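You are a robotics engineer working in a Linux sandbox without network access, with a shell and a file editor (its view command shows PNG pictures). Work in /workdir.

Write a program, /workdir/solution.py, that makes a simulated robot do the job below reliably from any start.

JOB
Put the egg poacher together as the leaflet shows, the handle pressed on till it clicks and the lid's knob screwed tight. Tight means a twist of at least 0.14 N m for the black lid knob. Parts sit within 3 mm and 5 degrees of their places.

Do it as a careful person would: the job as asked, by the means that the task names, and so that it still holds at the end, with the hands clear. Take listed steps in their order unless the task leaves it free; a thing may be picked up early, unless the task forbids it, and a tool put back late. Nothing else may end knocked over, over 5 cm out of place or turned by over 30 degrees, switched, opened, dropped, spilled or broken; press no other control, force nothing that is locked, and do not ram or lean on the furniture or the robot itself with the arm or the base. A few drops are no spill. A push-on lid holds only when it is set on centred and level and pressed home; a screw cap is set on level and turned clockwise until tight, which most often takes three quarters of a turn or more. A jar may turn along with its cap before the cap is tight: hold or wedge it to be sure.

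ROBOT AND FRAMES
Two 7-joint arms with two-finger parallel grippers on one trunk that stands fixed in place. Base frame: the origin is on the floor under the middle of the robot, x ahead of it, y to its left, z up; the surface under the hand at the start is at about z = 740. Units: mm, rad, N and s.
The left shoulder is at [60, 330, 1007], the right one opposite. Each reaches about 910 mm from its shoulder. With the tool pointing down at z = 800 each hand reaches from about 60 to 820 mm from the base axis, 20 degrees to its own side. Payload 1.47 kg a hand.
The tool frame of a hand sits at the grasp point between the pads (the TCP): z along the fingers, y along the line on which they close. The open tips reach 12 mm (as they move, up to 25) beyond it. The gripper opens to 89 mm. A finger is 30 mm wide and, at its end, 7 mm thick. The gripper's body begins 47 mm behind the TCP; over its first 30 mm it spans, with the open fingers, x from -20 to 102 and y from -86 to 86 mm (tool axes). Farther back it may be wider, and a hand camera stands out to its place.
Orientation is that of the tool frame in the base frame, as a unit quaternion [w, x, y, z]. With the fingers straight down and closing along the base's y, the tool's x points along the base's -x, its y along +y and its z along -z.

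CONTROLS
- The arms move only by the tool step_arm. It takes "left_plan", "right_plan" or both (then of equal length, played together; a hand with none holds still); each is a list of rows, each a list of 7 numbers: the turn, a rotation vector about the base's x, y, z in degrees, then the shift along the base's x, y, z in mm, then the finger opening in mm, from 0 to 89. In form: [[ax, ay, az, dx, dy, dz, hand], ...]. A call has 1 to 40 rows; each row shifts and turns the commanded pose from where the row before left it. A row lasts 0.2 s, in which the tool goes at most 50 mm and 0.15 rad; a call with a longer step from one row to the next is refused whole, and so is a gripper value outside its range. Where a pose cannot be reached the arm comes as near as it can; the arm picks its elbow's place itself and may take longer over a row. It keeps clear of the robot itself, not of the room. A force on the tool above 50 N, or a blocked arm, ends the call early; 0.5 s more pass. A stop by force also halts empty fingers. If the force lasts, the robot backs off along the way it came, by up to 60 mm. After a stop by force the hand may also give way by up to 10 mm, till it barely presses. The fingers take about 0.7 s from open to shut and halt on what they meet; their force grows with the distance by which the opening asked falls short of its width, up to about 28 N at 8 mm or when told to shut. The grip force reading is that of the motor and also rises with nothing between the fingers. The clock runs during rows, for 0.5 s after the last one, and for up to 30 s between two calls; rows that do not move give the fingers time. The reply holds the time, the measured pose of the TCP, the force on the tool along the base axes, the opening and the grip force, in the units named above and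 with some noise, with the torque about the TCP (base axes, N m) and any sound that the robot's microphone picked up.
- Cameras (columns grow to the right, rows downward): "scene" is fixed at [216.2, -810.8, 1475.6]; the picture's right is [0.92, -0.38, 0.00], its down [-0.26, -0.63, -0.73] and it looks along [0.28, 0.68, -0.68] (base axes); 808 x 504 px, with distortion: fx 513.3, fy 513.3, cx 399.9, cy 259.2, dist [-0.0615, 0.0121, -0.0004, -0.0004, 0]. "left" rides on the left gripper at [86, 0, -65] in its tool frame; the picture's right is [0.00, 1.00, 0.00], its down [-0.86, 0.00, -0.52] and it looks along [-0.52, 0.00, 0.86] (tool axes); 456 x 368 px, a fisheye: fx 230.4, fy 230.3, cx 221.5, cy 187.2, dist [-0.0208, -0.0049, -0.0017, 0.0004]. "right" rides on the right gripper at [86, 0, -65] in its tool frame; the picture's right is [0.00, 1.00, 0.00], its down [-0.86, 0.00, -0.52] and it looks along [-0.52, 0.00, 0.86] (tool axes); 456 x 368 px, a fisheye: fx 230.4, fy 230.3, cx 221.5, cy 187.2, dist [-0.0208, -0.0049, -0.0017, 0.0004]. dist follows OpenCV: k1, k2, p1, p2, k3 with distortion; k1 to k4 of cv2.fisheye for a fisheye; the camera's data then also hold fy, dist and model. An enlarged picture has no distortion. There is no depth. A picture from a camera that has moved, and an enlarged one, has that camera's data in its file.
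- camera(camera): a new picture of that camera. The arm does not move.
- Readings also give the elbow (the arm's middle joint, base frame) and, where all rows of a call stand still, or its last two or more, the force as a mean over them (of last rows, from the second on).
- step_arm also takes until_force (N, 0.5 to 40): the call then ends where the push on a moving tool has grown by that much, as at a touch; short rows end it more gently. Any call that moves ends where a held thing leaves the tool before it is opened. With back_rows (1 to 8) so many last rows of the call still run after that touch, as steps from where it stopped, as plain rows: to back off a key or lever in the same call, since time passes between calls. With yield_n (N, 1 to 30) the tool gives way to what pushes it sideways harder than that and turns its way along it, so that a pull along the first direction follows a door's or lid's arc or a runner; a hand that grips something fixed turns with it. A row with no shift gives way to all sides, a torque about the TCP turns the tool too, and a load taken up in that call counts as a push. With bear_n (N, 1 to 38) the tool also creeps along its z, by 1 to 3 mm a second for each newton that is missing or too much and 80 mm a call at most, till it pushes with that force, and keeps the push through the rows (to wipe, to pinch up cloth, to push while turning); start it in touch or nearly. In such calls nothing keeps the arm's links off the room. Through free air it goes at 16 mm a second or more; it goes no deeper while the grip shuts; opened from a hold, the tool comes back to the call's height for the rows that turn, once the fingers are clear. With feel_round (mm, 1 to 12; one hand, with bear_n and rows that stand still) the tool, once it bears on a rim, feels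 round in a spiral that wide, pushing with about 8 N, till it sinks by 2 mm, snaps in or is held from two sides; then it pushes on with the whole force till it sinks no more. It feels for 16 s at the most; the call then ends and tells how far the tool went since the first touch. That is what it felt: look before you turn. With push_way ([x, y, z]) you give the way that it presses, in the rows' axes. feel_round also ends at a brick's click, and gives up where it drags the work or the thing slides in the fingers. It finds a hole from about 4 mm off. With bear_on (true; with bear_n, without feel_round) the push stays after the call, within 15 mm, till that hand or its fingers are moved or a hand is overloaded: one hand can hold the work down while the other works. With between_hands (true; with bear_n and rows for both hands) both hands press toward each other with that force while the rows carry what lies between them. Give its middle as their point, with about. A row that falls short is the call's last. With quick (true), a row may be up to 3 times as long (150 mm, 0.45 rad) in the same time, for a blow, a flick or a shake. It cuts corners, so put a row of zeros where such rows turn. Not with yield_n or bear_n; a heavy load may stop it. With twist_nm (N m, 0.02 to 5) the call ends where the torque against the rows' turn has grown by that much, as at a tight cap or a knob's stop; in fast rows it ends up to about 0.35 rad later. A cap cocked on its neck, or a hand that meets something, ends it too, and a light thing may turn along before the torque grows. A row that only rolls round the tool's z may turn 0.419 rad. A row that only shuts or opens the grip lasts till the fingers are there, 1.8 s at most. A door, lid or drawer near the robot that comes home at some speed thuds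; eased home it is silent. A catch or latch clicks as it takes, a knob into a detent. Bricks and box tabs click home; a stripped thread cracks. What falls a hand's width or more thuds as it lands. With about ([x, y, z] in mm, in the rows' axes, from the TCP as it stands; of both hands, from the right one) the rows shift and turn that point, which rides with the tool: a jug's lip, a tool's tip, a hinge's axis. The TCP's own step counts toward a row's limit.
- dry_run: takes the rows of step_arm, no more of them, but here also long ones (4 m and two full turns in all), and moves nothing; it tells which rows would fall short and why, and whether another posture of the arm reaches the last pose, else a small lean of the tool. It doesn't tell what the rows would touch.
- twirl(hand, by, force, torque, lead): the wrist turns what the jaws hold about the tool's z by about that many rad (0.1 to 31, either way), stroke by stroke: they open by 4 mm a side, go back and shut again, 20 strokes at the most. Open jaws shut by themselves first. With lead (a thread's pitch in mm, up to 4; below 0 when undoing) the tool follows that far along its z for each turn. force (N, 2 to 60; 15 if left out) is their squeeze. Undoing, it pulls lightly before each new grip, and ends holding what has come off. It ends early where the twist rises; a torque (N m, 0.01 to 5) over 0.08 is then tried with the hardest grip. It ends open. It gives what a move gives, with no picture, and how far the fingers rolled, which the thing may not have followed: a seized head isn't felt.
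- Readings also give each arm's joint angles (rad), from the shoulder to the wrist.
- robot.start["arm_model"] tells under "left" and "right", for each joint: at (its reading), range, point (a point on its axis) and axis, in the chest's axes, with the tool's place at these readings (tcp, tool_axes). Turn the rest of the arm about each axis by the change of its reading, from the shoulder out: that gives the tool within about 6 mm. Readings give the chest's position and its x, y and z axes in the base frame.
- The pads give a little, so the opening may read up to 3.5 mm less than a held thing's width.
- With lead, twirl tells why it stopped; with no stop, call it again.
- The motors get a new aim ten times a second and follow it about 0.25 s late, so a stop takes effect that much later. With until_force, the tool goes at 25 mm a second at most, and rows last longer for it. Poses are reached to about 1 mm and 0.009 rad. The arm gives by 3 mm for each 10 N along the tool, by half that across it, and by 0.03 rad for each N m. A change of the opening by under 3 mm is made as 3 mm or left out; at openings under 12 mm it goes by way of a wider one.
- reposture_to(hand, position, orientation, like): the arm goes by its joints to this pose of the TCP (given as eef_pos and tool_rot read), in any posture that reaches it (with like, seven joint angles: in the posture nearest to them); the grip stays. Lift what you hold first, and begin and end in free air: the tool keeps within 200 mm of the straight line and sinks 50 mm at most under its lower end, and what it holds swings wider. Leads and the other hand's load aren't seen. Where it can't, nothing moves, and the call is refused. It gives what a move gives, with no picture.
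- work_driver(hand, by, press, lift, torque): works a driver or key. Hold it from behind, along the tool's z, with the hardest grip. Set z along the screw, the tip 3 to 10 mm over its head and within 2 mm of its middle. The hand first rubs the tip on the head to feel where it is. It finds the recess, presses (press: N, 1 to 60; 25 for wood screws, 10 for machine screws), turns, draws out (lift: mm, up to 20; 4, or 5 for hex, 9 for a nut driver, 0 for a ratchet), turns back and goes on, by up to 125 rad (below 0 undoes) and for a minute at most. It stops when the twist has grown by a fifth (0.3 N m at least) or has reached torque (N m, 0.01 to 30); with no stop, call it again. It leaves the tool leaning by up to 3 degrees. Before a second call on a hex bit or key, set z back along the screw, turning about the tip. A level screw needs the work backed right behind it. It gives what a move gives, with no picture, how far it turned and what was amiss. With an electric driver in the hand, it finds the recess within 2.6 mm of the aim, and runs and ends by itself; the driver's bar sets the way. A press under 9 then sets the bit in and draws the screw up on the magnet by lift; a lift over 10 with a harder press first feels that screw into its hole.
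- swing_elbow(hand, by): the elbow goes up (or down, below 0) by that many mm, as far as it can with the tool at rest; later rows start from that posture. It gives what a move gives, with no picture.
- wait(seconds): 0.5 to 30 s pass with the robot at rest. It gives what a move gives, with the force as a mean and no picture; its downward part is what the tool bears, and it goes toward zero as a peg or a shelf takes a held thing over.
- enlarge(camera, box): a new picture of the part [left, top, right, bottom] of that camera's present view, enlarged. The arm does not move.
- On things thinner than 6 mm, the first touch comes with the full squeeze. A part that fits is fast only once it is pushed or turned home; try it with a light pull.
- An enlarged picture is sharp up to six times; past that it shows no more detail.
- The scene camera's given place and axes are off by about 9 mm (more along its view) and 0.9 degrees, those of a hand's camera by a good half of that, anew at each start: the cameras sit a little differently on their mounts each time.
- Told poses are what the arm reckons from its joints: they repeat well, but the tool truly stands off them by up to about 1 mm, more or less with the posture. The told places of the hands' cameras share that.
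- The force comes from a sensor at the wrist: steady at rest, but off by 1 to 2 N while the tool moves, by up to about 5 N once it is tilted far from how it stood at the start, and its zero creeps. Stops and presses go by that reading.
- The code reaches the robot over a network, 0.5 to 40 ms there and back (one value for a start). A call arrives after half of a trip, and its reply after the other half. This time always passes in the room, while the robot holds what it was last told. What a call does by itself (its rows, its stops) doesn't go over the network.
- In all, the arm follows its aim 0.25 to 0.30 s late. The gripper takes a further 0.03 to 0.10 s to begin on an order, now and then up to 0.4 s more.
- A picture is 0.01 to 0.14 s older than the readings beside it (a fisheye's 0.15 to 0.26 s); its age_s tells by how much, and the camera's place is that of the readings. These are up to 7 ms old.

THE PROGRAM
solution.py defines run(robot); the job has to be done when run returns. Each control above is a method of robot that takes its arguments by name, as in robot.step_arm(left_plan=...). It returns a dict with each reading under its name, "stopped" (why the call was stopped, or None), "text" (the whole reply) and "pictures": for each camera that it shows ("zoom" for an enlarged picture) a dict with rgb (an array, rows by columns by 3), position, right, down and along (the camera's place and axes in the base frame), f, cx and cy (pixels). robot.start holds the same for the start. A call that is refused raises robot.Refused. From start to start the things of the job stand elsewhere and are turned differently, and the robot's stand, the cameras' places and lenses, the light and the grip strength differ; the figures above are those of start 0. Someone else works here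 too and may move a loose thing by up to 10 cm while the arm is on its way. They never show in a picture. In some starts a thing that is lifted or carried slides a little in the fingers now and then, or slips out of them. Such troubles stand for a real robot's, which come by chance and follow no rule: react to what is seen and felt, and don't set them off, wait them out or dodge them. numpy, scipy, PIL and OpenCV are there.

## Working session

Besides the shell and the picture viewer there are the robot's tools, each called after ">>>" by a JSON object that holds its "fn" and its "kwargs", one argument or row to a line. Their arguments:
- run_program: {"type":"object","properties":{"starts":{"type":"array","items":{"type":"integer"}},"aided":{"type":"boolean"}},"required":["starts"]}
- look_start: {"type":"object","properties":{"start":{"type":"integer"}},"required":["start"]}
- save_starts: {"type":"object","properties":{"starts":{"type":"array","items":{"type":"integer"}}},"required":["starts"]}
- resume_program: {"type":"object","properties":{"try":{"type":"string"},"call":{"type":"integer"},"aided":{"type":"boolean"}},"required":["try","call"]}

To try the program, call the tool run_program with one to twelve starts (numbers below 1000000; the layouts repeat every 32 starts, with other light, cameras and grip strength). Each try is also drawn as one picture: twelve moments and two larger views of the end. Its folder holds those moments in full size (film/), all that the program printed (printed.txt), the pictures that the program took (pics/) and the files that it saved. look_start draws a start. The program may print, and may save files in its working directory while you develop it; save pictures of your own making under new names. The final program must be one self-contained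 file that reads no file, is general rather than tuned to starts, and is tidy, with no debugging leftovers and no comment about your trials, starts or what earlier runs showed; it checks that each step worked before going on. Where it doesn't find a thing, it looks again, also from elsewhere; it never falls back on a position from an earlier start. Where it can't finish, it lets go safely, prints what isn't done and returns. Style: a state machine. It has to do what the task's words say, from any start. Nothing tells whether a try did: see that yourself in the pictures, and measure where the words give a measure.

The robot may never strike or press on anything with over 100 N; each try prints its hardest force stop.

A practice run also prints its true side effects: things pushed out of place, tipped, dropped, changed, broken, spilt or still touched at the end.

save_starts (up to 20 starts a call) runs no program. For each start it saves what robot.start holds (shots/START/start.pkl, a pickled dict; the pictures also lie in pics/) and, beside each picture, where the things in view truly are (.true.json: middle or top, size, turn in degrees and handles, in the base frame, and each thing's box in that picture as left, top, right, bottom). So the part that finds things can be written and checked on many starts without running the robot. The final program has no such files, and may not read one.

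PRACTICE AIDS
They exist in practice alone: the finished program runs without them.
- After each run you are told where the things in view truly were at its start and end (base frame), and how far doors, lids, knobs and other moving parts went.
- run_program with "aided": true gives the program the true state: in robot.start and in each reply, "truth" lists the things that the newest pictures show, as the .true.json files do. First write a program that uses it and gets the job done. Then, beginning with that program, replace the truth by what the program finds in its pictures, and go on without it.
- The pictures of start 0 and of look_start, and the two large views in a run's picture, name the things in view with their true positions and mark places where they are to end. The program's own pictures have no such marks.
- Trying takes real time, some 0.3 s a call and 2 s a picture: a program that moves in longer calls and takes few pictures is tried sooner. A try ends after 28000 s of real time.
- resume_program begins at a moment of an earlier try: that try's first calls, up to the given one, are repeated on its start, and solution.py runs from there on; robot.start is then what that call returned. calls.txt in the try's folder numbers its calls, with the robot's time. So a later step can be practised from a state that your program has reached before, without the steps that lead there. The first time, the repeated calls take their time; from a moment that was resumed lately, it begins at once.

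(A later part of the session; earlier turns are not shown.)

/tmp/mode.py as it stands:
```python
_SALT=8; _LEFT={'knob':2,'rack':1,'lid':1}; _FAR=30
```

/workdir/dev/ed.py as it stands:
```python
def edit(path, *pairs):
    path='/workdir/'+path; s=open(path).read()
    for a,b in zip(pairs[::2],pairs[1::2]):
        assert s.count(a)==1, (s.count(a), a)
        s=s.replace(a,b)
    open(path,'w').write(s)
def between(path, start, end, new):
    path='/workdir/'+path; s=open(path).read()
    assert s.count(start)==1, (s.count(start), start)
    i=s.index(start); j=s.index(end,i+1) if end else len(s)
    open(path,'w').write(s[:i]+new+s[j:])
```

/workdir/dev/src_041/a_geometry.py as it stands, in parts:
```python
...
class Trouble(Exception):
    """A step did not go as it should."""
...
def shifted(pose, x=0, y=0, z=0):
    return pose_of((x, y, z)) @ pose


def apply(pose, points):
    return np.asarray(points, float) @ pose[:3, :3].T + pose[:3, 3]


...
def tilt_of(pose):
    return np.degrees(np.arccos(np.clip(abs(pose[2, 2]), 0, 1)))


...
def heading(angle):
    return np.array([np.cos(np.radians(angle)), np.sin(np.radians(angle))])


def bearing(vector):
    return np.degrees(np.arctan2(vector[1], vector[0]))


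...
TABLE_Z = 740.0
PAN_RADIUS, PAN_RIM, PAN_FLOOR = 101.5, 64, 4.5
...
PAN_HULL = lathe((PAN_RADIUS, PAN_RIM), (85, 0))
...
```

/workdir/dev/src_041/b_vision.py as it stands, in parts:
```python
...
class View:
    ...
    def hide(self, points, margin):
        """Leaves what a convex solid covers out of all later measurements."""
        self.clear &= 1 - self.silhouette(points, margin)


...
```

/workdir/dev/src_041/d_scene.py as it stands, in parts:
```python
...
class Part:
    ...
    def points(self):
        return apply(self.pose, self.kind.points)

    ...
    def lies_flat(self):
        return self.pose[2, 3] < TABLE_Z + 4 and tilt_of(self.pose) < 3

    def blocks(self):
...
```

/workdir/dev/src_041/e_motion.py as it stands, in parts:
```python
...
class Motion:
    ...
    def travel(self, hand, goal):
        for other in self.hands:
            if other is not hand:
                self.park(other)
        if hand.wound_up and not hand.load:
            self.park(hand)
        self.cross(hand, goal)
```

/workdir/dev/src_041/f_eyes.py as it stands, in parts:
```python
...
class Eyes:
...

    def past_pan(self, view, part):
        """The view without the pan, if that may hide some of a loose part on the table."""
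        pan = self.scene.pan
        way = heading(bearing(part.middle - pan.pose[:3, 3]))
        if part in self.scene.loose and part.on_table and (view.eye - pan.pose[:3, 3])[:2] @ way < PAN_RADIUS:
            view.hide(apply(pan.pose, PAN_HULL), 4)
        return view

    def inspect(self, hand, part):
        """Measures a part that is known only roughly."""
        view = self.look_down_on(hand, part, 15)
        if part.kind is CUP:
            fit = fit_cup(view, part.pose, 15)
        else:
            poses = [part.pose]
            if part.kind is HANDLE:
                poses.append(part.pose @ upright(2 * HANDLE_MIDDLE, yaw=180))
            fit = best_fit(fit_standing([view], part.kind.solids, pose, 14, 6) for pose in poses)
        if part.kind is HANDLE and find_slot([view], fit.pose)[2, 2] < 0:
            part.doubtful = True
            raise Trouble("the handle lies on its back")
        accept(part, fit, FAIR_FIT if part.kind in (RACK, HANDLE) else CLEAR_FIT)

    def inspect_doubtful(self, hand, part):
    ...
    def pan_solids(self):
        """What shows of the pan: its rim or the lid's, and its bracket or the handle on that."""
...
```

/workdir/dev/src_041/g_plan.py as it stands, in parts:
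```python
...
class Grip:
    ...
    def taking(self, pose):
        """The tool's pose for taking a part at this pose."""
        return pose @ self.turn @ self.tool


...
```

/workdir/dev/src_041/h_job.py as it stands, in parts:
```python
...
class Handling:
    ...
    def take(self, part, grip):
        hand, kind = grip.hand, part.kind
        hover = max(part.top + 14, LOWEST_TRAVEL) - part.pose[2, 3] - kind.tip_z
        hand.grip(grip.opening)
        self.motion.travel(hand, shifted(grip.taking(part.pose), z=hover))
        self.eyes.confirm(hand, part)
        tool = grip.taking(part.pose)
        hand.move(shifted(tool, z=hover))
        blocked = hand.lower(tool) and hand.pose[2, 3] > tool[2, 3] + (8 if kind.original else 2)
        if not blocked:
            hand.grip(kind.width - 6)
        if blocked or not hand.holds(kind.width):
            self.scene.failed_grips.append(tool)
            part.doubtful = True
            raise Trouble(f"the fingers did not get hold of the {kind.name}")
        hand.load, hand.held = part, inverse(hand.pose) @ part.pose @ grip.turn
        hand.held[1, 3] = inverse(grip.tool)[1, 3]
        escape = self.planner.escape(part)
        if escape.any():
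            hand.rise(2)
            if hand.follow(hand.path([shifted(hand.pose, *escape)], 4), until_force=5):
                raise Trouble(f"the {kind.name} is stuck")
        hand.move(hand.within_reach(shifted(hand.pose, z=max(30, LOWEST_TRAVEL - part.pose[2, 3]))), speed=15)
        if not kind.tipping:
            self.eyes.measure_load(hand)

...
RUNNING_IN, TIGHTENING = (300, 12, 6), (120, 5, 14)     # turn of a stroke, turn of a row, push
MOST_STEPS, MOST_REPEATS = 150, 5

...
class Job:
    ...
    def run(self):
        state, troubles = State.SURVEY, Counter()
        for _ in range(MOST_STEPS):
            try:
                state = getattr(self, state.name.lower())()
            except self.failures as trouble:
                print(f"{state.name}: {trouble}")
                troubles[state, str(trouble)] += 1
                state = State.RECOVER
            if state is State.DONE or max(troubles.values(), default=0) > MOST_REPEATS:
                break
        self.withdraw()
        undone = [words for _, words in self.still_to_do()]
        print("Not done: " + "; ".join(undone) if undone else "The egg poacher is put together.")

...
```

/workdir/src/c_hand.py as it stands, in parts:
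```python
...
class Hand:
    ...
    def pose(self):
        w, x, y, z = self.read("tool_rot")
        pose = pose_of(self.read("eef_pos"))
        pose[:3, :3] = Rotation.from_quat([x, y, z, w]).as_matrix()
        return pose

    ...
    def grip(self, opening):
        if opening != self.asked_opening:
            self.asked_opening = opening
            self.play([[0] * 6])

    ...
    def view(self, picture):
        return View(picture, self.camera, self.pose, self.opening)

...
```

```bash
cd /workdir/runs; for r in 166 173; do echo == $r; sed -n '/TEST knob 1/,$p' 043_start$r/notes.txt | grep -v "== RECOVER\|== SURVEY" | sed 's/map \[\[.*\[(.pan/map (pan/' | cut -c1-210; done
```

```text
== 166
[464] !! SET_KNOB: TEST knob 1
[491] tilted [('black lid knob', [663.0, -190.0, 754.0], 180)]
[491] map (pan', 580, -30), ('knob', 660, -190)]
[491] == SET_KNOB
[494]   fit#71 inspect knob q 0.23 n 95 moved [ 3.8 -1.3  0. ] [ 0.  0. -0.] err [ 0.8 -1.3  0. ] tilt 180/0
[494] !! SET_KNOB: the knob is not where it was expected
[495] == STAND_UP
[506]   fit#72 inspect_doubtful knob q 0.85 n 453 moved [-0. -0.  0.] [0. 0. 0.] err [-0.3  0.8  0. ] tilt 180/1
[506] rests as knob 2 [ 663. -189.  740.] 1 [0.25, -0.03]
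[506] knob rescue w38 right f180 p-20 a-7 s15 -> [430. -76.] yaw -90
[511]   fit#73 confirm knob q 0.95 n 133 moved [-0.1 -0.   0. ] [0. 0. 0.] err [-0.1  0.8  0.1] yaw 54.9 tilt 180/0
[519]   fit#74 measure_load knob q 1.00 n 104 moved [-0.8  0.  -0.5] [ 0.  -0.2  0. ] err [-0.1  0.6  1. ] yaw 85.4 tilt 95/85
[521] put at 4.1
[549] tilted [('black lid knob', [663.0, -190.0, 754.0], 180), ('black lid knob', [430.0, -90.0, 821.0], 95), ('black lid knob', [445.0, -104.0, 756.0], 68)]
[549] map (pan', 578, -30), ('knob', 448, -102)]
[549] == SET_KNOB
[551]   fit#75 inspect knob q 0.28 n 95 moved [-1.5  0.9  0. ] [0. 0. 0.] err [ 1.   2.4 -2. ] tilt 68/0
[551] !! SET_KNOB: the knob is not where it was expected
[552] == STAND_UP
[562]   fit#76 inspect_doubtful knob q 0.93 n 515 moved [ 0. -0.  0.] [-0. -0. -0.] err [-0.1  1.3  0.1] tilt 68/68
[562] rests as knob 1 [447. -95. 740.] 2 [0.25, -0.03]
[562] knob relay 8.7 left f0 p0 a0 s-30 -> [397.   6.] yaw -60
[562] knob rescue w38 left f0 p0 a0 s-30 -> [397.   6.] yaw -60
[567]   fit#77 confirm knob q 0.95 n 136 moved [ 2.8 -1.7  0. ] [0. 0. 0.] err [-0.   6.6 -2. ] yaw 74.4 tilt 68/0
[573]   fit#78 measure_load knob q 0.25 n 95 moved [-1.  -0.7 -0.1] [-0.   0.2 -0. ] err [-8.   4.5 -1.3] yaw 47.7 tilt 68/1
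[575] put at 1.4
[578] == STAND_UP
[589]   fit#79 inspect_doubtful knob q 0.84 n 557 moved [-0. -0.  0.] [0. 0. 0.] err [-1.6 -0.8  0.9] tilt 68/68
[589] rests as knob 1 [395.   5. 741.] 2 [0.25, -0.03]
[589] knob rescue w38 right f180 p-20 a-7 s0 -> [418. -70.] yaw 150
[596]   fit#80 confirm knob q 0.99 n 106 moved [0.9 2.6 0. ] [0. 0. 0.] err [-6.   5.7 -1.3] yaw 73.9 tilt 68/0
[604]   fit#81 measure_load knob q 1.00 n 52 moved [ 0.2 -0.1 -1. ] [-0.  -0.5  0. ] err [ 5.1 -2.4  6.9] yaw 53.7 tilt 1/69
[606] put at 1.6
[637] tilted []
[637] map (pan', 578, -30), ('knob', 402, -60)]
[637] == SET_KNOB
[639]   fit#82 inspect knob q 1.00 n 95 moved [ 0.6 -1.2  0. ] [ 0.   0.  -0.5] err [0.1 0.8 0. ]
[639] knob direct 0.2 left f220 p0 a0 s0 -> [578. -30.] yaw 14
[645]   fit#83 measure_pan pan q 0.87 n 307 moved [2.3 0.9 0. ] [ 0.   0.  -1.4] err [ 0.6 -2.3  0. ] yaw -0.4
[648]   fit#84 confirm knob q 1.00 n 111 moved [-1.4 -1.   0. ] [0. 0. 0.] err [-1.3 -0.2  0. ]
[653]   fit#85 measure_load knob q 1.00 n 76 moved [ 0.6 -0.3  0.1] [-0.1  0.1 -0. ] err [-0.4 -0.3  0.4]
[655] !! SET_KNOB: TEST knob 0
[682] tilted [('black lid knob', [423.0, -61.0, 754.0], 180)]
[682] map (pan', 580, -30), ('knob', 428, -62)]
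[682] == SET_KNOB
[686]   fit#86 inspect knob q 0.23 n 95 moved [-4.5 -0.6  0. ] [ 0.   0.  -0.1] err [ 0.  -2.1  0. ] tilt 180/0
[686] !! SET_KNOB: the knob is not where it was expected
[688] == STAND_UP
[705]   fit#87 inspect_doubtful knob q 0.91 n 451 moved [-0.  0.  0.] [0. 0. 0.] err [ 0.   0.8 -0.1] tilt 180/0
[705] rests as knob 2 [423. -60. 740.] 0 [0.25, -0.03]
[705] knob relay 12.2 left f0 p40 a7 s-30 -> [430.  60.] yaw 30
[705] knob rescue w38 left f0 p40 a7 s-30 -> [430.  60.] yaw 30
[712]   fit#88 confirm knob q 1.00 n 95 moved [-1.8  1.4  0. ] [ 0.  0. -0.] err [-1.3 -1.   0. ] yaw -34.0 tilt 180/0
[718]   fit#89 measure_load knob q 1.00 n 65 moved [ 1.4 -1.   0.2] [-0.  -0.7 -0. ] err [-0.3 -1.2  0. ] yaw -64.7 tilt 180/0
[720] put at 0.2
[723] == STAND_UP
[735]   fit#90 inspect_doubtful knob q 0.90 n 450 moved [-0.  0. -0.] [0.2 0.1 0. ] err [-2.  -1.7  0.7] tilt 180/1
[735] rests as knob 2 [429.  60. 741.] 1 [0.25, -0.03]
[735] knob relay 4.2 left f180 p30 a7 s0 -> [400.  30.] yaw -150
[735] knob rescue w38 left f180 p30 a7 s0 -> [400.  30.] yaw -150
[739]   fit#91 confirm knob q 0.83 n 107 moved [-1.2 -0.1  0. ] [0. 0. 0.] err [-2.  -2.8  0.7] yaw -3.8 tilt 180/0
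[746]   fit#92 measure_load knob q 0.81 n 73 moved [ 3.4  0.7 -1.6] [ 0.  -0.4 -0. ] err [-1.3 -1.5 -1.5] yaw -4.2 tilt 180/0
[748] put at -0.8
[751] == STAND_UP
[763]   fit#93 inspect_doubtful knob q 0.94 n 450 moved [-0.  0.  0.] [0. 0. 0.] err [-2.1 -1.4  0.7] tilt 180/0
[763] rests as knob 2 [401.  30. 741.] 0 [0.25, -0.03]
[763] knob rescue w38 right f180 p-20 a-7 s0 -> [430. -76.] yaw -90
[770]   fit#94 confirm knob q 0.86 n 133 moved [1.4 2.1 0. ] [0. 0. 0.] err [-0.7  0.7  0.7] yaw 145.0 tilt 180/0
[777]   fit#95 measure_load knob q 1.00 n 103 moved [-1.   0.5 -1.3] [0.  0.1 0. ] err [0.2 1.1 1.4] yaw 94.9 tilt 95/85
[779] put at 3.1
[807] tilted [('black lid knob', [403.0, 31.0, 754.0], 180), ('black lid knob', [430.0, -89.0, 821.0], 95), ('black lid knob', [429.0, -103.0, 757.0], 70)]
[807] map (pan', 580, -30), ('knob', 430, -100)]
[807] == SET_KNOB
[809]   fit#96 inspect knob q 0.29 n 95 moved [ 0.3 -1.6  0. ] [ 0.  0. -0.] err [ 1.3  1.4 -3. ] tilt 70/0
[809] !! SET_KNOB: the knob is not where it was expected
[813] !! Not done: the knob is not on; the knob is not tight
[813] !! end; cpu 202
== 173
[497] !! SET_KNOB: TEST knob 1
[526] tilted [('black lid knob', [690.0, -223.0, 754.0], 180)]
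[526] map (pan', 642, 18), ('knob', 688, -222)]
[526] == SET_KNOB
[531]   fit#79 inspect knob q 0.24 n 95 moved [ 4.5 -1.7  0. ] [0. 0. 0.] err [ 2.  -1.2  0. ] tilt 180/0
[531] !! SET_KNOB: the knob is not where it was expected
[533] == STAND_UP
[543]   fit#80 inspect_doubtful knob q 0.92 n 465 moved [-0. -0.  0.] [-0.  0. -0.] err [ 0.   0.4 -0.2] tilt 180/3
[543] rests as knob 2 [ 690. -223.  740.] 3 [0.25, 0.05]
[543] knob rescue w38 right f180 p-20 a-7 s0 -> [490. -46.] yaw -90
[548]   fit#81 confirm knob q 0.94 n 132 moved [1.  0.6 0. ] [ 0.  0. -0.] err [-0.4  0.8  0. ] yaw -92.1 tilt 180/0
[556]   fit#82 measure_load knob q 1.00 n 93 moved [-1.3  1.  -0.8] [-0.  -0.1 -0. ] err [1.1 1.2 0.2] yaw -89.0 tilt 95/85
[558] put at 4.3
[593] tilted [('black lid knob', [490.0, -60.0, 823.0], 95), ('black lid knob', [480.0, -70.0, 756.0], 68)]
[593] map (pan', 642, 18), ('knob', 482, -65)]
[593] == SET_KNOB
[595]   fit#83 inspect knob q 0.27 n 95 moved [-2.2 -3.3  0. ] [ 0.   0.  -0.1] err [ 0.3  1.7 -2. ] tilt 68/0
[595] !! SET_KNOB: the knob is not where it was expected
[597] == STAND_UP
[607]   fit#84 inspect_doubtful knob q 0.90 n 553 moved [ 0.  0. -0.] [ 0. -0. -0.] err [0.3 0.4 0. ] tilt 68/69
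[607] rests as knob 1 [479. -62. 740.] 1 [0.25, 0.05]
[607] knob relay 5.3 right f180 p50 a7 s0 -> [436.  -3.] yaw 150
[607] knob rescue w38 right f180 p50 a7 s0 -> [436.  -3.] yaw 150
[613]   fit#85 confirm knob q 1.00 n 142 moved [-0.2  0.2  0. ] [ 0.  0. -0.] err [-0.7  8.4 -2. ] yaw -74.7 tilt 68/0
[621]   fit#86 measure_load knob q 1.00 n 88 moved [ 0.1 -0.3 -0.1] [ 0.   0.5 -0. ] err [ 6.9 -4.1 -1.5] yaw -76.0 tilt 69/1
[623] put at 0.1
[626] == STAND_UP
[636]   fit#87 inspect_doubtful knob q 0.91 n 539 moved [-0.  0. -0.] [ 0.  0. -0.] err [ 0.4  0.9 -0.1] tilt 70/70
[636] rests as knob 1 [436.  -4. 739.] 2 [0.25, 0.05]
[636] knob rescue w38 left f180 p-10 a-7 s0 -> [420.  42.] yaw 60
[642]   fit#88 confirm knob q 1.00 n 107 moved [1.6 1.7 0. ] [ 0.  0. -0.] err [ 5.  -3.2 -2. ] yaw -76.6 tilt 70/0
[649]   fit#89 measure_load knob q 1.00 n 54 moved [-1.7  0.1 -1.3] [ 0.  -0.4 -0. ] err [-3.4 -5.3  6.8] yaw -55.6 tilt 1/70
[651] put at 4.1
[677] tilted [('black lid knob', [429.0, -1.0, 756.0], 70)]
[677] map (pan', 640, 18), ('knob', 430, 60)]
[677] == SET_KNOB
[681]   fit#90 inspect knob q 1.00 n 95 moved [-2. -2.  0.] [ 0.   0.  -0.2] err [-1. -0.  0.]
[681] knob direct 0.0 left f320 p0 a0 s0 -> [640.  18.] yaw 11
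[684]   fit#91 measure_pan pan q 0.98 n 341 moved [1.2 0.9 0. ] [ 0.   0.  -0.9] err [0.6 0.3 0. ] yaw 0.1
[686]   fit#92 confirm knob q 0.94 n 113 moved [0.  0.2 0. ] [0. 0. 0.] err [-1.   0.2  0. ]
[691]   fit#93 measure_load knob q 1.00 n 76 moved [-0.8 -1.   0.3] [-0.  0.  0.] err [-1.7  0.3  0.1]
[692]    heard thud
[693] !! SET_KNOB: TEST knob 0
[719] tilted [('black lid knob', [544.0, 127.0, 754.0], 180)]
[719] map (pan', 642, 18), ('knob', 545, 130)]
[719] == SET_KNOB
[725]   fit#94 inspect knob q 0.24 n 95 moved [ 0.7 -4.6  0. ] [0.  0.  0.1] err [ 1.7 -1.6  0. ] tilt 180/0
[725] !! SET_KNOB: the knob is not where it was expected
[727] == STAND_UP
[738]   fit#95 inspect_doubtful knob q 0.95 n 426 moved [-0. -0.  0.] [-0.  0.  0.] err [-0.8 -0.5  0.5] tilt 180/0
[738] rests as knob 2 [543. 127. 741.] 0 [0.25, 0.05]
[738] knob relay 18.1 left f180 p-20 a-7 s45 -> [430.   0.] yaw 120
[738] knob rescue w38 left f180 p-20 a-7 s45 -> [430.   0.] yaw 120
[740]   fit#96 confirm knob q 0.89 n 132 moved [0.8 1.  0. ] [ 0.  0. -0.] err [-0.7 -1.6  0.5] yaw 33.2 tilt 180/0
[747]   fit#97 measure_load knob q 1.00 n 97 moved [ 0.4  1.2 -0.1] [0.  0.1 0. ] err [-0.9  0.3  1.1] yaw 79.2 tilt 180/0
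[749] put at 0.7
[752] == STAND_UP
[763]   fit#98 inspect_doubtful knob q 0.94 n 463 moved [-0.  0.  0.] [ 0.  0. -0.] err [-0.7  0.   0.8] tilt 180/1
[763] rests as knob 2 [430.  -1. 741.] 1 [0.25, 0.05]
[763] knob rescue w38 right f180 p-20 a-7 s0 -> [490. -46.] yaw -90
[769]   fit#99 confirm knob q 0.91 n 132 moved [-1.6  0.7  0. ] [ 0.  0. -0.] err [0.9 0.7 0.8] yaw -176.1 tilt 180/0
[776]   fit#100 measure_load knob q 1.00 n 98 moved [-0.5  0.9 -1.4] [-0.   0.4 -0. ] err [1.5 1.3 0.7] yaw -142.9 tilt 95/85
[778] put at 2.7
[807] tilted [('black lid knob', [431.0, -1.0, 754.0], 180), ('black lid knob', [489.0, -61.0, 821.0], 95), ('black lid knob', [491.0, -71.0, 756.0], 68)]
[807] map (pan', 642, 18), ('knob', 495, -68)]
[807] == SET_KNOB
[809]   fit#101 inspect knob q 0.27 n 95 moved [-2.8 -1.5  0. ] [0.  0.  0.2] err [ 1.2  2.  -2. ] tilt 68/0
[809] !! SET_KNOB: the knob is not where it was expected
[813] !! Not done: the knob is not on; the knob is not tight
[813] !! end; cpu 181
```

```bash
cd /workdir/runs; for r in 163; do echo == $r; sed -n '/TEST lid 0/,$p' 043_start$r/notes.txt | grep -v "== RECOVER\|== SURVEY" | sed 's/map \[\[.*\[(.pan/map (pan/' | cut -c1-210; done; head -30 043_start163/notes.txt | cut -c1-200
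```

```text
== 163
[397] !! SEAT_LID: TEST lid 0
[424] tilted [('black lid knob', [678.0, -241.0, 754.0], 180)]
[424] map (pan', 565, -42), ('lid', 492, 158), ('knob', 675, -242)]
[424] == SEAT_LID
[428]   fit#60 inspect lid q 0.93 n 218 moved [ 0.1 -1.7  0. ] [ 0.   0.  -0.7] err [ 0.6 -0.2  0.7]
[428] lid direct 0.0 right f40 p0 a0 s0 -> [565. -42.] yaw -20
[432]   fit#61 measure_pan pan q 0.90 n 379 moved [ 0.7 -1.   0. ] [0.  0.  0.8] err [-0.   0.7  0. ] yaw -0.2
[435]   fit#62 confirm lid q 0.91 n 193 moved [-0.8  1.   0. ] [0. 0. 0.] err [-0.2  0.9  0.7]
[440]   fit#63 measure_load lid q 0.92 n 142 moved [-0.5  0.4  0.6] [ 0.1  0.2 -0. ] err [0.3 0.1 0.8]
[441]    stop stopped in row 4 (right hand): the held thing left the tool; the commanded pose is now the measured one
[441]    heard thud
[441] !! SEAT_LID: stopped in row 4 (right hand): the held thing left the tool; the commanded pose is now the measured one
[472] tilted [('black lid knob', [678.0, -241.0, 754.0], 180)]
[472] map (pan', 568, -42), ('lid', 495, 158), ('knob', 675, -240)]
[472] == SEAT_LID
[475]   fit#64 inspect lid q 0.94 n 218 moved [-0.2 -0.1  0. ] [0.  0.  0.5] err [0.8 0.4 0.7]
[475] lid direct 0.0 right f40 p0 a0 s0 -> [568. -42.] yaw -20
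[479]   fit#65 measure_pan pan q 0.90 n 378 moved [-1.2 -3.3  0. ] [0.  0.  0.9] err [-0.5  0.7  0. ] yaw -0.1
[482]   fit#66 confirm lid q 0.98 n 193 moved [-1.   0.8  0. ] [0. 0. 0.] err [-0.1  1.3  0.7]
[487]   fit#67 measure_load lid q 0.94 n 143 moved [-0.2 -0.1  0.8] [0.  0.2 0. ] err [-0.3  0.3  1.1]
[489]   fit#68 measure_load lid q 0.95 n 102 moved [-0.1 -0.  -2.4] [ 0.4 -0.1  0. ] err [0.5 0.4 1.3]
[490]   fit#69 confirm_pan pan q 0.87 n 108 moved [0.2 0.3 0. ] [ 0.  0. -0.] err [-0.2  0.7  0. ] yaw -0.1
[492] put at 0.6
[495] == CHECK_SEAT
[497]   fit#70 measure_seated lid q 0.96 n 140 moved [-0.7  0.1  0. ] [ 0.  0. -0.] err [-0.1  0.7  0.7]
[497] lid off by [0.7 0. ]
[497] == SET_KNOB
[499]   fit#71 inspect knob q 0.24 n 95 moved [ 4.7 -0.6  0. ] [0.  0.  0.1] err [1.7 0.4 0. ] tilt 180/0
[499] !! SET_KNOB: the knob is not where it was expected
[500] == STAND_UP
[512]   fit#72 inspect_doubtful knob q 0.67 n 452 moved [ 0.  0. -0.] [ 0.  0. -0.] err [-0.2 -0.2  1.2] tilt 180/4
[512] rests as knob 2 [ 678. -242.  741.] 4 [0.25, -0.02]
[512] knob relay inf None
[512] knob rescue w38 None
[512] !! STAND_UP: the knob has tumbled out of reach
[548] tilted [('black lid knob', [678.0, -241.0, 754.0], 180)]
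[548] map (pan', 565, -42), ('knob', 675, -242)]
[548] == SET_KNOB
[550]   fit#73 inspect knob q 0.24 n 95 moved [ 4.7 -1.3  0. ] [0.  0.  0.1] err [ 1.7 -2.8  0. ] tilt 180/0
[550] !! SET_KNOB: the knob is not where it was expected
[551] == STAND_UP
[562]   fit#74 inspect_doubtful knob q 0.64 n 454 moved [ 0.   0.2 -0.1] [ 0.4 -0.1  0. ] err [-0.3 -0.1  1.5] tilt 180/4
[562] rests as knob 2 [ 678. -242.  742.] 4 [0.25, -0.02]
[562] knob relay 16.1 right f0 p10 a7 s45 -> [430.  60.] yaw 0
[562] knob rescue w38 right f0 p10 a7 s45 -> [430.  60.] yaw 0
[564]   fit#75 confirm knob q 0.29 n 112 moved [ 0.3 -0.2 -0. ] [-0. -0.  0.] err [-0.  -0.3  1.5] yaw -121.9 tilt 180/4
[564] !! STAND_UP: the knob is not where it was expected
[564] == STAND_UP
[576]   fit#76 inspect_doubtful knob q 0.68 n 449 moved [-0.  0.  0.] [ 0. -0.  0.] err [-0.3 -0.2  1. ] tilt 180/3
[576] rests as knob 2 [ 678. -242.  741.] 3 [0.25, -0.02]
[576] knob relay 15.9 right f0 p10 a7 s45 -> [430.  60.] yaw 0
[576] knob rescue w38 right f0 p10 a7 s45 -> [430.  60.] yaw 0
[578]   fit#77 confirm knob q 0.34 n 112 moved [ 0.2 -0.4 -0. ] [-0. -0.  0.] err [-0.1 -0.6  1. ] yaw -122.0 tilt 180/3
[578] !! STAND_UP: the knob is not where it was expected
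[578] == STAND_UP
[590]   fit#78 inspect_doubtful knob q 0.66 n 460 moved [ 0.  -0.3 -0.1] [-0.7 -0.1 -0. ] err [-0.3 -0.4  1.2] tilt 180/3
[590] rests as knob 2 [ 678. -242.  741.] 3 [0.25, -0.02]
[590] knob relay 4.5 right f180 p0 a0 s0 -> [400.  60.] yaw -90
[590] knob rescue w38 right f180 p0 a0 s0 -> [400.  60.] yaw -90
[593]   fit#79 confirm knob q 0.36 n 118 moved [-0.6  0.3  0. ] [0. 0. 0.] err [ 0.4 -0.7  1.2] yaw 103.8 tilt 180/0
[593] !! STAND_UP: the knob is not where it was expected
[594] == STAND_UP
[605]   fit#80 inspect_doubtful knob q 0.66 n 463 moved [-0. -0. -0.] [-0.  0. -0.] err [-0.2 -0.6  1.1] tilt 180/2
[605] rests as knob 2 [ 678. -242.  741.] 2 [0.25, -0.02]
[605] knob relay 14.9 right f180 p20 a7 s30 -> [430.  60.] yaw -60
[605] knob rescue w38 right f180 p20 a7 s30 -> [430.  60.] yaw -60
[609]   fit#81 confirm knob q 0.69 n 105 moved [-0.2 -0.4  0. ] [0. 0. 0.] err [ 0.  -0.6  1.1] yaw 58.2 tilt 180/0
[618]   fit#82 measure_load knob q 0.95 n 75 moved [-2.1  0.1 -0.2] [-0.  -0.4  0. ] err [-0.1  0.9  0.9] yaw 82.3 tilt 180/1
[620] put at 1.1
[623] == STAND_UP
[639]   fit#83 inspect_doubtful knob q 0.92 n 459 moved [-0.  0.  0.] [0. 0. 0.] err [  2.5  -1.5 -60.4] tilt 180/1
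[639] rests as knob 2 [431.  59. 741.] 1 [0.25, -0.02]
[639] knob rescue w38 right f180 p-20 a-7 s15 -> [ 442. -157.] yaw 150
[646]   fit#84 confirm knob q 0.90 n 133 moved [ 0.4 -0.2  0. ] [ 0.  0. -0.] err [  2.2  -1.9 -60.4] yaw 51.9 tilt 180/0
[653]   fit#85 measure_load knob q 1.00 n 99 moved [0.6 0.8 0.8] [-0.  -0.3 -0. ] err [0.5 0.1 0.3] yaw 86.7 tilt 96/84
[655] put at 4.2
[687] tilted [('black lid knob', [429.0, -150.0, 821.0], 96), ('black lid knob', [422.0, -140.0, 756.0], 68)]
[687] map (pan', 565, -42), ('knob', 428, -140)]
[687] == SET_KNOB
[689]   fit#86 inspect knob q 0.28 n 95 moved [-3.8 -1.3  0. ] [0.  0.  0.1] err [ 1.7 -1.3 -2. ] tilt 68/0
[689] !! SET_KNOB: the knob is not where it was expected
[690] == STAND_UP
[700]   fit#87 inspect_doubtful knob q 0.70 n 551 moved [-0. -0.  0.] [-0.  0.  0.] err [ 0.7 -0.   0.8] tilt 68/68
[700] rests as knob 1 [ 430. -144.  741.] 2 [0.25, -0.02]
[700] knob relay 7.8 left f180 p30 a7 s15 -> [406.  63.] yaw -150
[700] knob rescue w38 left f180 p30 a7 s15 -> [406.  63.] yaw -150
[709]   fit#88 confirm knob q 0.98 n 135 moved [-0.1 -0.1  0. ] [ 0.  0. -0.] err [ 8.1 -3.7 -1.4] yaw 106.1 tilt 68/0
[715]   fit#89 measure_load knob q 0.27 n 82 moved [-0.9 -0.8  0.4] [ 0. -0. -0.] err [ 9.2  3.3 -1.3] yaw 119.7 tilt 70/0
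[717] put at 0.6
[720] == STAND_UP
[732]   fit#90 inspect_doubtful knob q 0.86 n 555 moved [ 0.  0. -0.] [ 0. -0. -0.] err [ 1.  -0.1  0.9] tilt 70/70
[732] rests as knob 1 [405.  64. 740.] 2 [0.25, -0.02]
[732] knob rescue w38 left f180 p-10 a-7 s0 -> [390.  42.] yaw 60
[734]   fit#91 confirm knob q 1.00 n 110 moved [0.7 1.3 0. ] [0. 0. 0.] err [ 7.8  0.8 -1.7] yaw 104.0 tilt 70/0
[741]   fit#92 measure_load knob q 1.00 n 55 moved [ 0.5 -1.2 -0.4] [ 0.  -0.3  0. ] err [-1.5 -5.   6.2] yaw 125.8 tilt 0/69
[743] put at 2.2
[769] tilted [('black lid knob', [397.0, 62.0, 756.0], 70)]
[769] map (pan', 565, -42), ('knob', 400, 58)]
[769] == SET_KNOB
[773]   fit#93 inspect knob q 1.00 n 95 moved [-2.4 -1.1  0. ] [ 0.   0.  -0.2] err [0.6 0.4 0. ]
[773] knob direct 0.1 right f20 p0 a0 s0 -> [565. -42.] yaw -19
[777]   fit#94 measure_pan pan q 0.94 n 386 moved [ 0.5 -0.6  0. ] [ 0.   0.  -0.1] err [0.2 1.1 0. ] yaw -0.1
[780]   fit#95 confirm knob q 0.99 n 113 moved [-0.9 -0.4  0. ] [0. 0. 0.] err [-0.3 -0.   0. ]
[785]   fit#96 measure_load knob q 1.00 n 77 moved [0.2 0.3 0.4] [-0.   0.1 -0. ] err [-0.2 -0.4  0.4]
[786]    heard thud
[787] !! SET_KNOB: TEST knob 1
[822] tilted [('black lid knob', [254.0, 105.0, 756.0], 68)]
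[822] map (pan', 565, -42), ('knob', 262, 105)]
[822] == SET_KNOB
[831]   fit#97 inspect knob q 0.28 n 95 moved [-5.9 -0.9  0. ] [0.  0.  0.1] err [ 2.6 -0.9 -2. ] tilt 68/0
[831] !! SET_KNOB: the knob is not where it was expected
[835] !! Not done: the knob is not on; the knob is not tight
[835] !! end; cpu 211
[0] == SURVEY
[27] tilted []
[27] map [[195, -678], [1040, 610]] leaflet (array([818.,  90.]), 4) [('pan', 568, -42), ('lid', 450, 272), ('rack', 450, -262), ('handle', 463, -486), ('cup', 638, 298), ('cup', 652, 135), ('cup', 69
[27] == CALIBRATE
[45] calibrated on rack 0.83 [ 5.63 -1.09 -0.13] [-0.85 -0.61 -0.12]
[62] calibrated on lid 0.88 [-2.08  3.75 -8.83] [ 0.01 -0.1  -0.29]
[62] tilted []
[62] map [[190, -680], [1040, 620]] leaflet (array([820.,  92.]), 2) [('pan', 565, -42), ('lid', 448, 275), ('rack', 448, -262), ('handle', 458, -491), ('cup', 638, 300), ('cup', 700, 420), ('cup', 51
[62] == MAKE_ROOM
[66]   fit#0 inspect knob q 1.00 n 95 moved [-0.4 -1.9  0. ] [ 0.  0. -0.] err [-0.4  0.1  0. ]
[66] knob relay 0.8 right f0 p0 a0 s0 -> [400. -30.] yaw 30
[69]   fit#1 confirm knob q 1.00 n 113 moved [-0.2 -0.2  0. ] [0. 0. 0.] err [-0.6 -0.1  0. ]
[73]    stop stopped in row 7 (right hand): the held thing left the tool; the commanded pose is now the measured one
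[73] !! MAKE_ROOM: stopped in row 7 (right hand): the held thing left the tool; the commanded pose is now the measured one
[73] == RECOVER
[75] == SURVEY
[100] tilted [('black lid knob', [678.0, -241.0, 754.0], 180)]
[100] map [[190, -680], [1040, 620]] leaflet (array([822.,  92.]), 2) [('pan', 565, -45), ('lid', 448, 275), ('rack', 448, -262), ('handle', 458, -491), ('cup', 638, 300), ('cup', 700, 418), ('cup', 5
[100] == HOOK_HANDLE
[102]   fit#2 inspect handle q 1.00 n 253 moved [-1.2 -0.4  0. ] [0.  0.  1.4] err [0.1 0.7 0. ] yaw 0.4
[102] handle direct 0.5 right f180 p0 a0 s0 -> [ 650. -143.] yaw -49
[105]   fit#3 measure_pan pan q 0.91 n 220 moved [-1.4 -0.   0. ] [ 0.   0.  -0.7] err [-0.8  0.2  0. ] yaw 0.3
[109]   fit#4 confirm handle q 1.00 n 235 moved [0.4 0.9 0. ] [ 0.   0.  -0.1] err [ 0.  -0.2  0. ] yaw 0.4
[114]   fit#5 measure_load handle q 1.00 n 98 moved [0.  0.2 0.1] [0.  0.1 0.2] err [-0.8 -0.4  0.4] yaw -0.5
[119]   fit#6 measure_lug pan q 0.73 n 169 moved [-0.1  0.1  0. ] [ 0.  0. -0.] err [-0.8  0.3  0. ] yaw 0.3
[121]   fit#7 measure_load handle q 1.00 n 95 moved [-1.   0.2 -0.1] [ 0.  -0.1  0. ] err [ 1.1 -0.2  0.2] yaw 0.3
[126] touch True [ 0.1 -0.2  1.3]
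[129] == PRESS_HANDLE
[131]   fit#8 measure_pan pan q 0.94 n 347 moved [-0.2 -1.   0. ] [ 0.   0.  -0.1] err [-0.8 -0.2  0. ] yaw 0.2
[131] press [('left', 76, 0), ('right', 23, 0)]
```

```bash
cd /workdir/dev; python3 fits.py 043_start163:72,75,77,79 -c 4 2>&1 | tail -3
```

```text
(no output)
```

View /tmp/m.png

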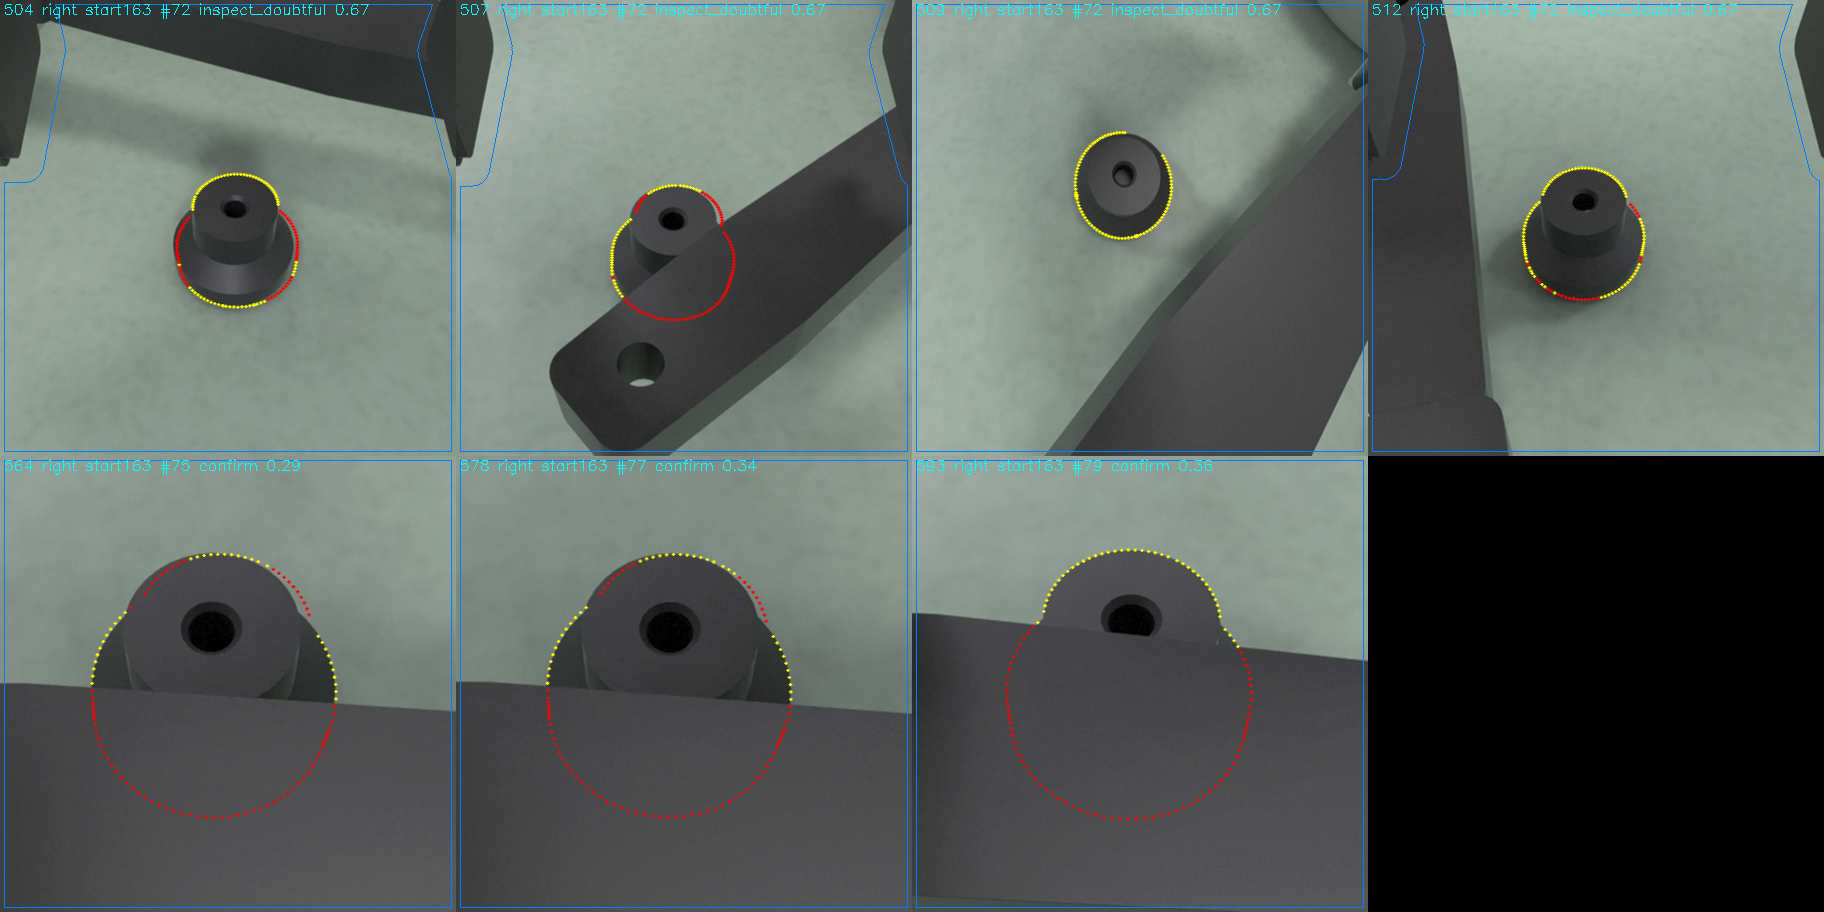

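```bash
cd /workdir/dev; cat > tmp_e.py <<'EOF'
from ed import *
between('src/f_eyes.py','    def past_pan(self','    def inspect(self','''    def past_pan(self, view, part):
        """The view without the pan and its handle, where they may hide a loose part on the table."""
        pan = self.scene.pan.pose
        if part in self.scene.loose and part.on_table:
            for solid in self.pan_solids()[1:]:
                view.hide(apply(pan, solid.points), 3)
            if (view.eye - pan[:3, 3])[:2] @ heading(bearing(part.middle - pan[:3, 3])) < PAN_RADIUS:
                view.hide(apply(pan, PAN_HULL), 4)
        return view

''')
edit('src/d_scene.py',
'''        return self.pose[2, 3] < TABLE_Z + 4 and tilt_of(self.pose) < 3
''','''        length = np.ptp(self.kind.points[:, 0])
        return self.pose[2, 3] < TABLE_Z + 4 and tilt_of(self.pose) < max(3, 300 / length)
''')
edit('src/h_job.py',
'''        hand.grip(grip.opening)
        self.motion.travel(hand, shifted(grip.taking(part.pose), z=hover))
''','''        self.scene.failed_grips.append(grip.taking(part.pose))      # until it has worked
        hand.grip(grip.opening)
        self.motion.travel(hand, shifted(grip.taking(part.pose), z=hover))
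''',
'''            self.scene.failed_grips.append(tool)
            part.doubtful = True
            raise Trouble(f"the fingers did not get hold of the {kind.name}")
''','''            part.doubtful = True
            raise Trouble(f"the fingers did not get hold of the {kind.name}")
        self.scene.failed_grips.pop()
''',
'''                troubles[state, str(trouble)] += 1
''','''                troubles[state, str(trouble), len(self.scene.seated)] += 1
''',
'MOST_STEPS, MOST_REPEATS = 150, 5','MOST_STEPS, MOST_REPEATS = 150, 6')
EOF
python3 tmp_e.py; cd ..; echo "_MODE=1" > /tmp/mode.py; dev/build.sh /tmp/mode.py dev/x_late.py
```

```text
2255 solution.py
```

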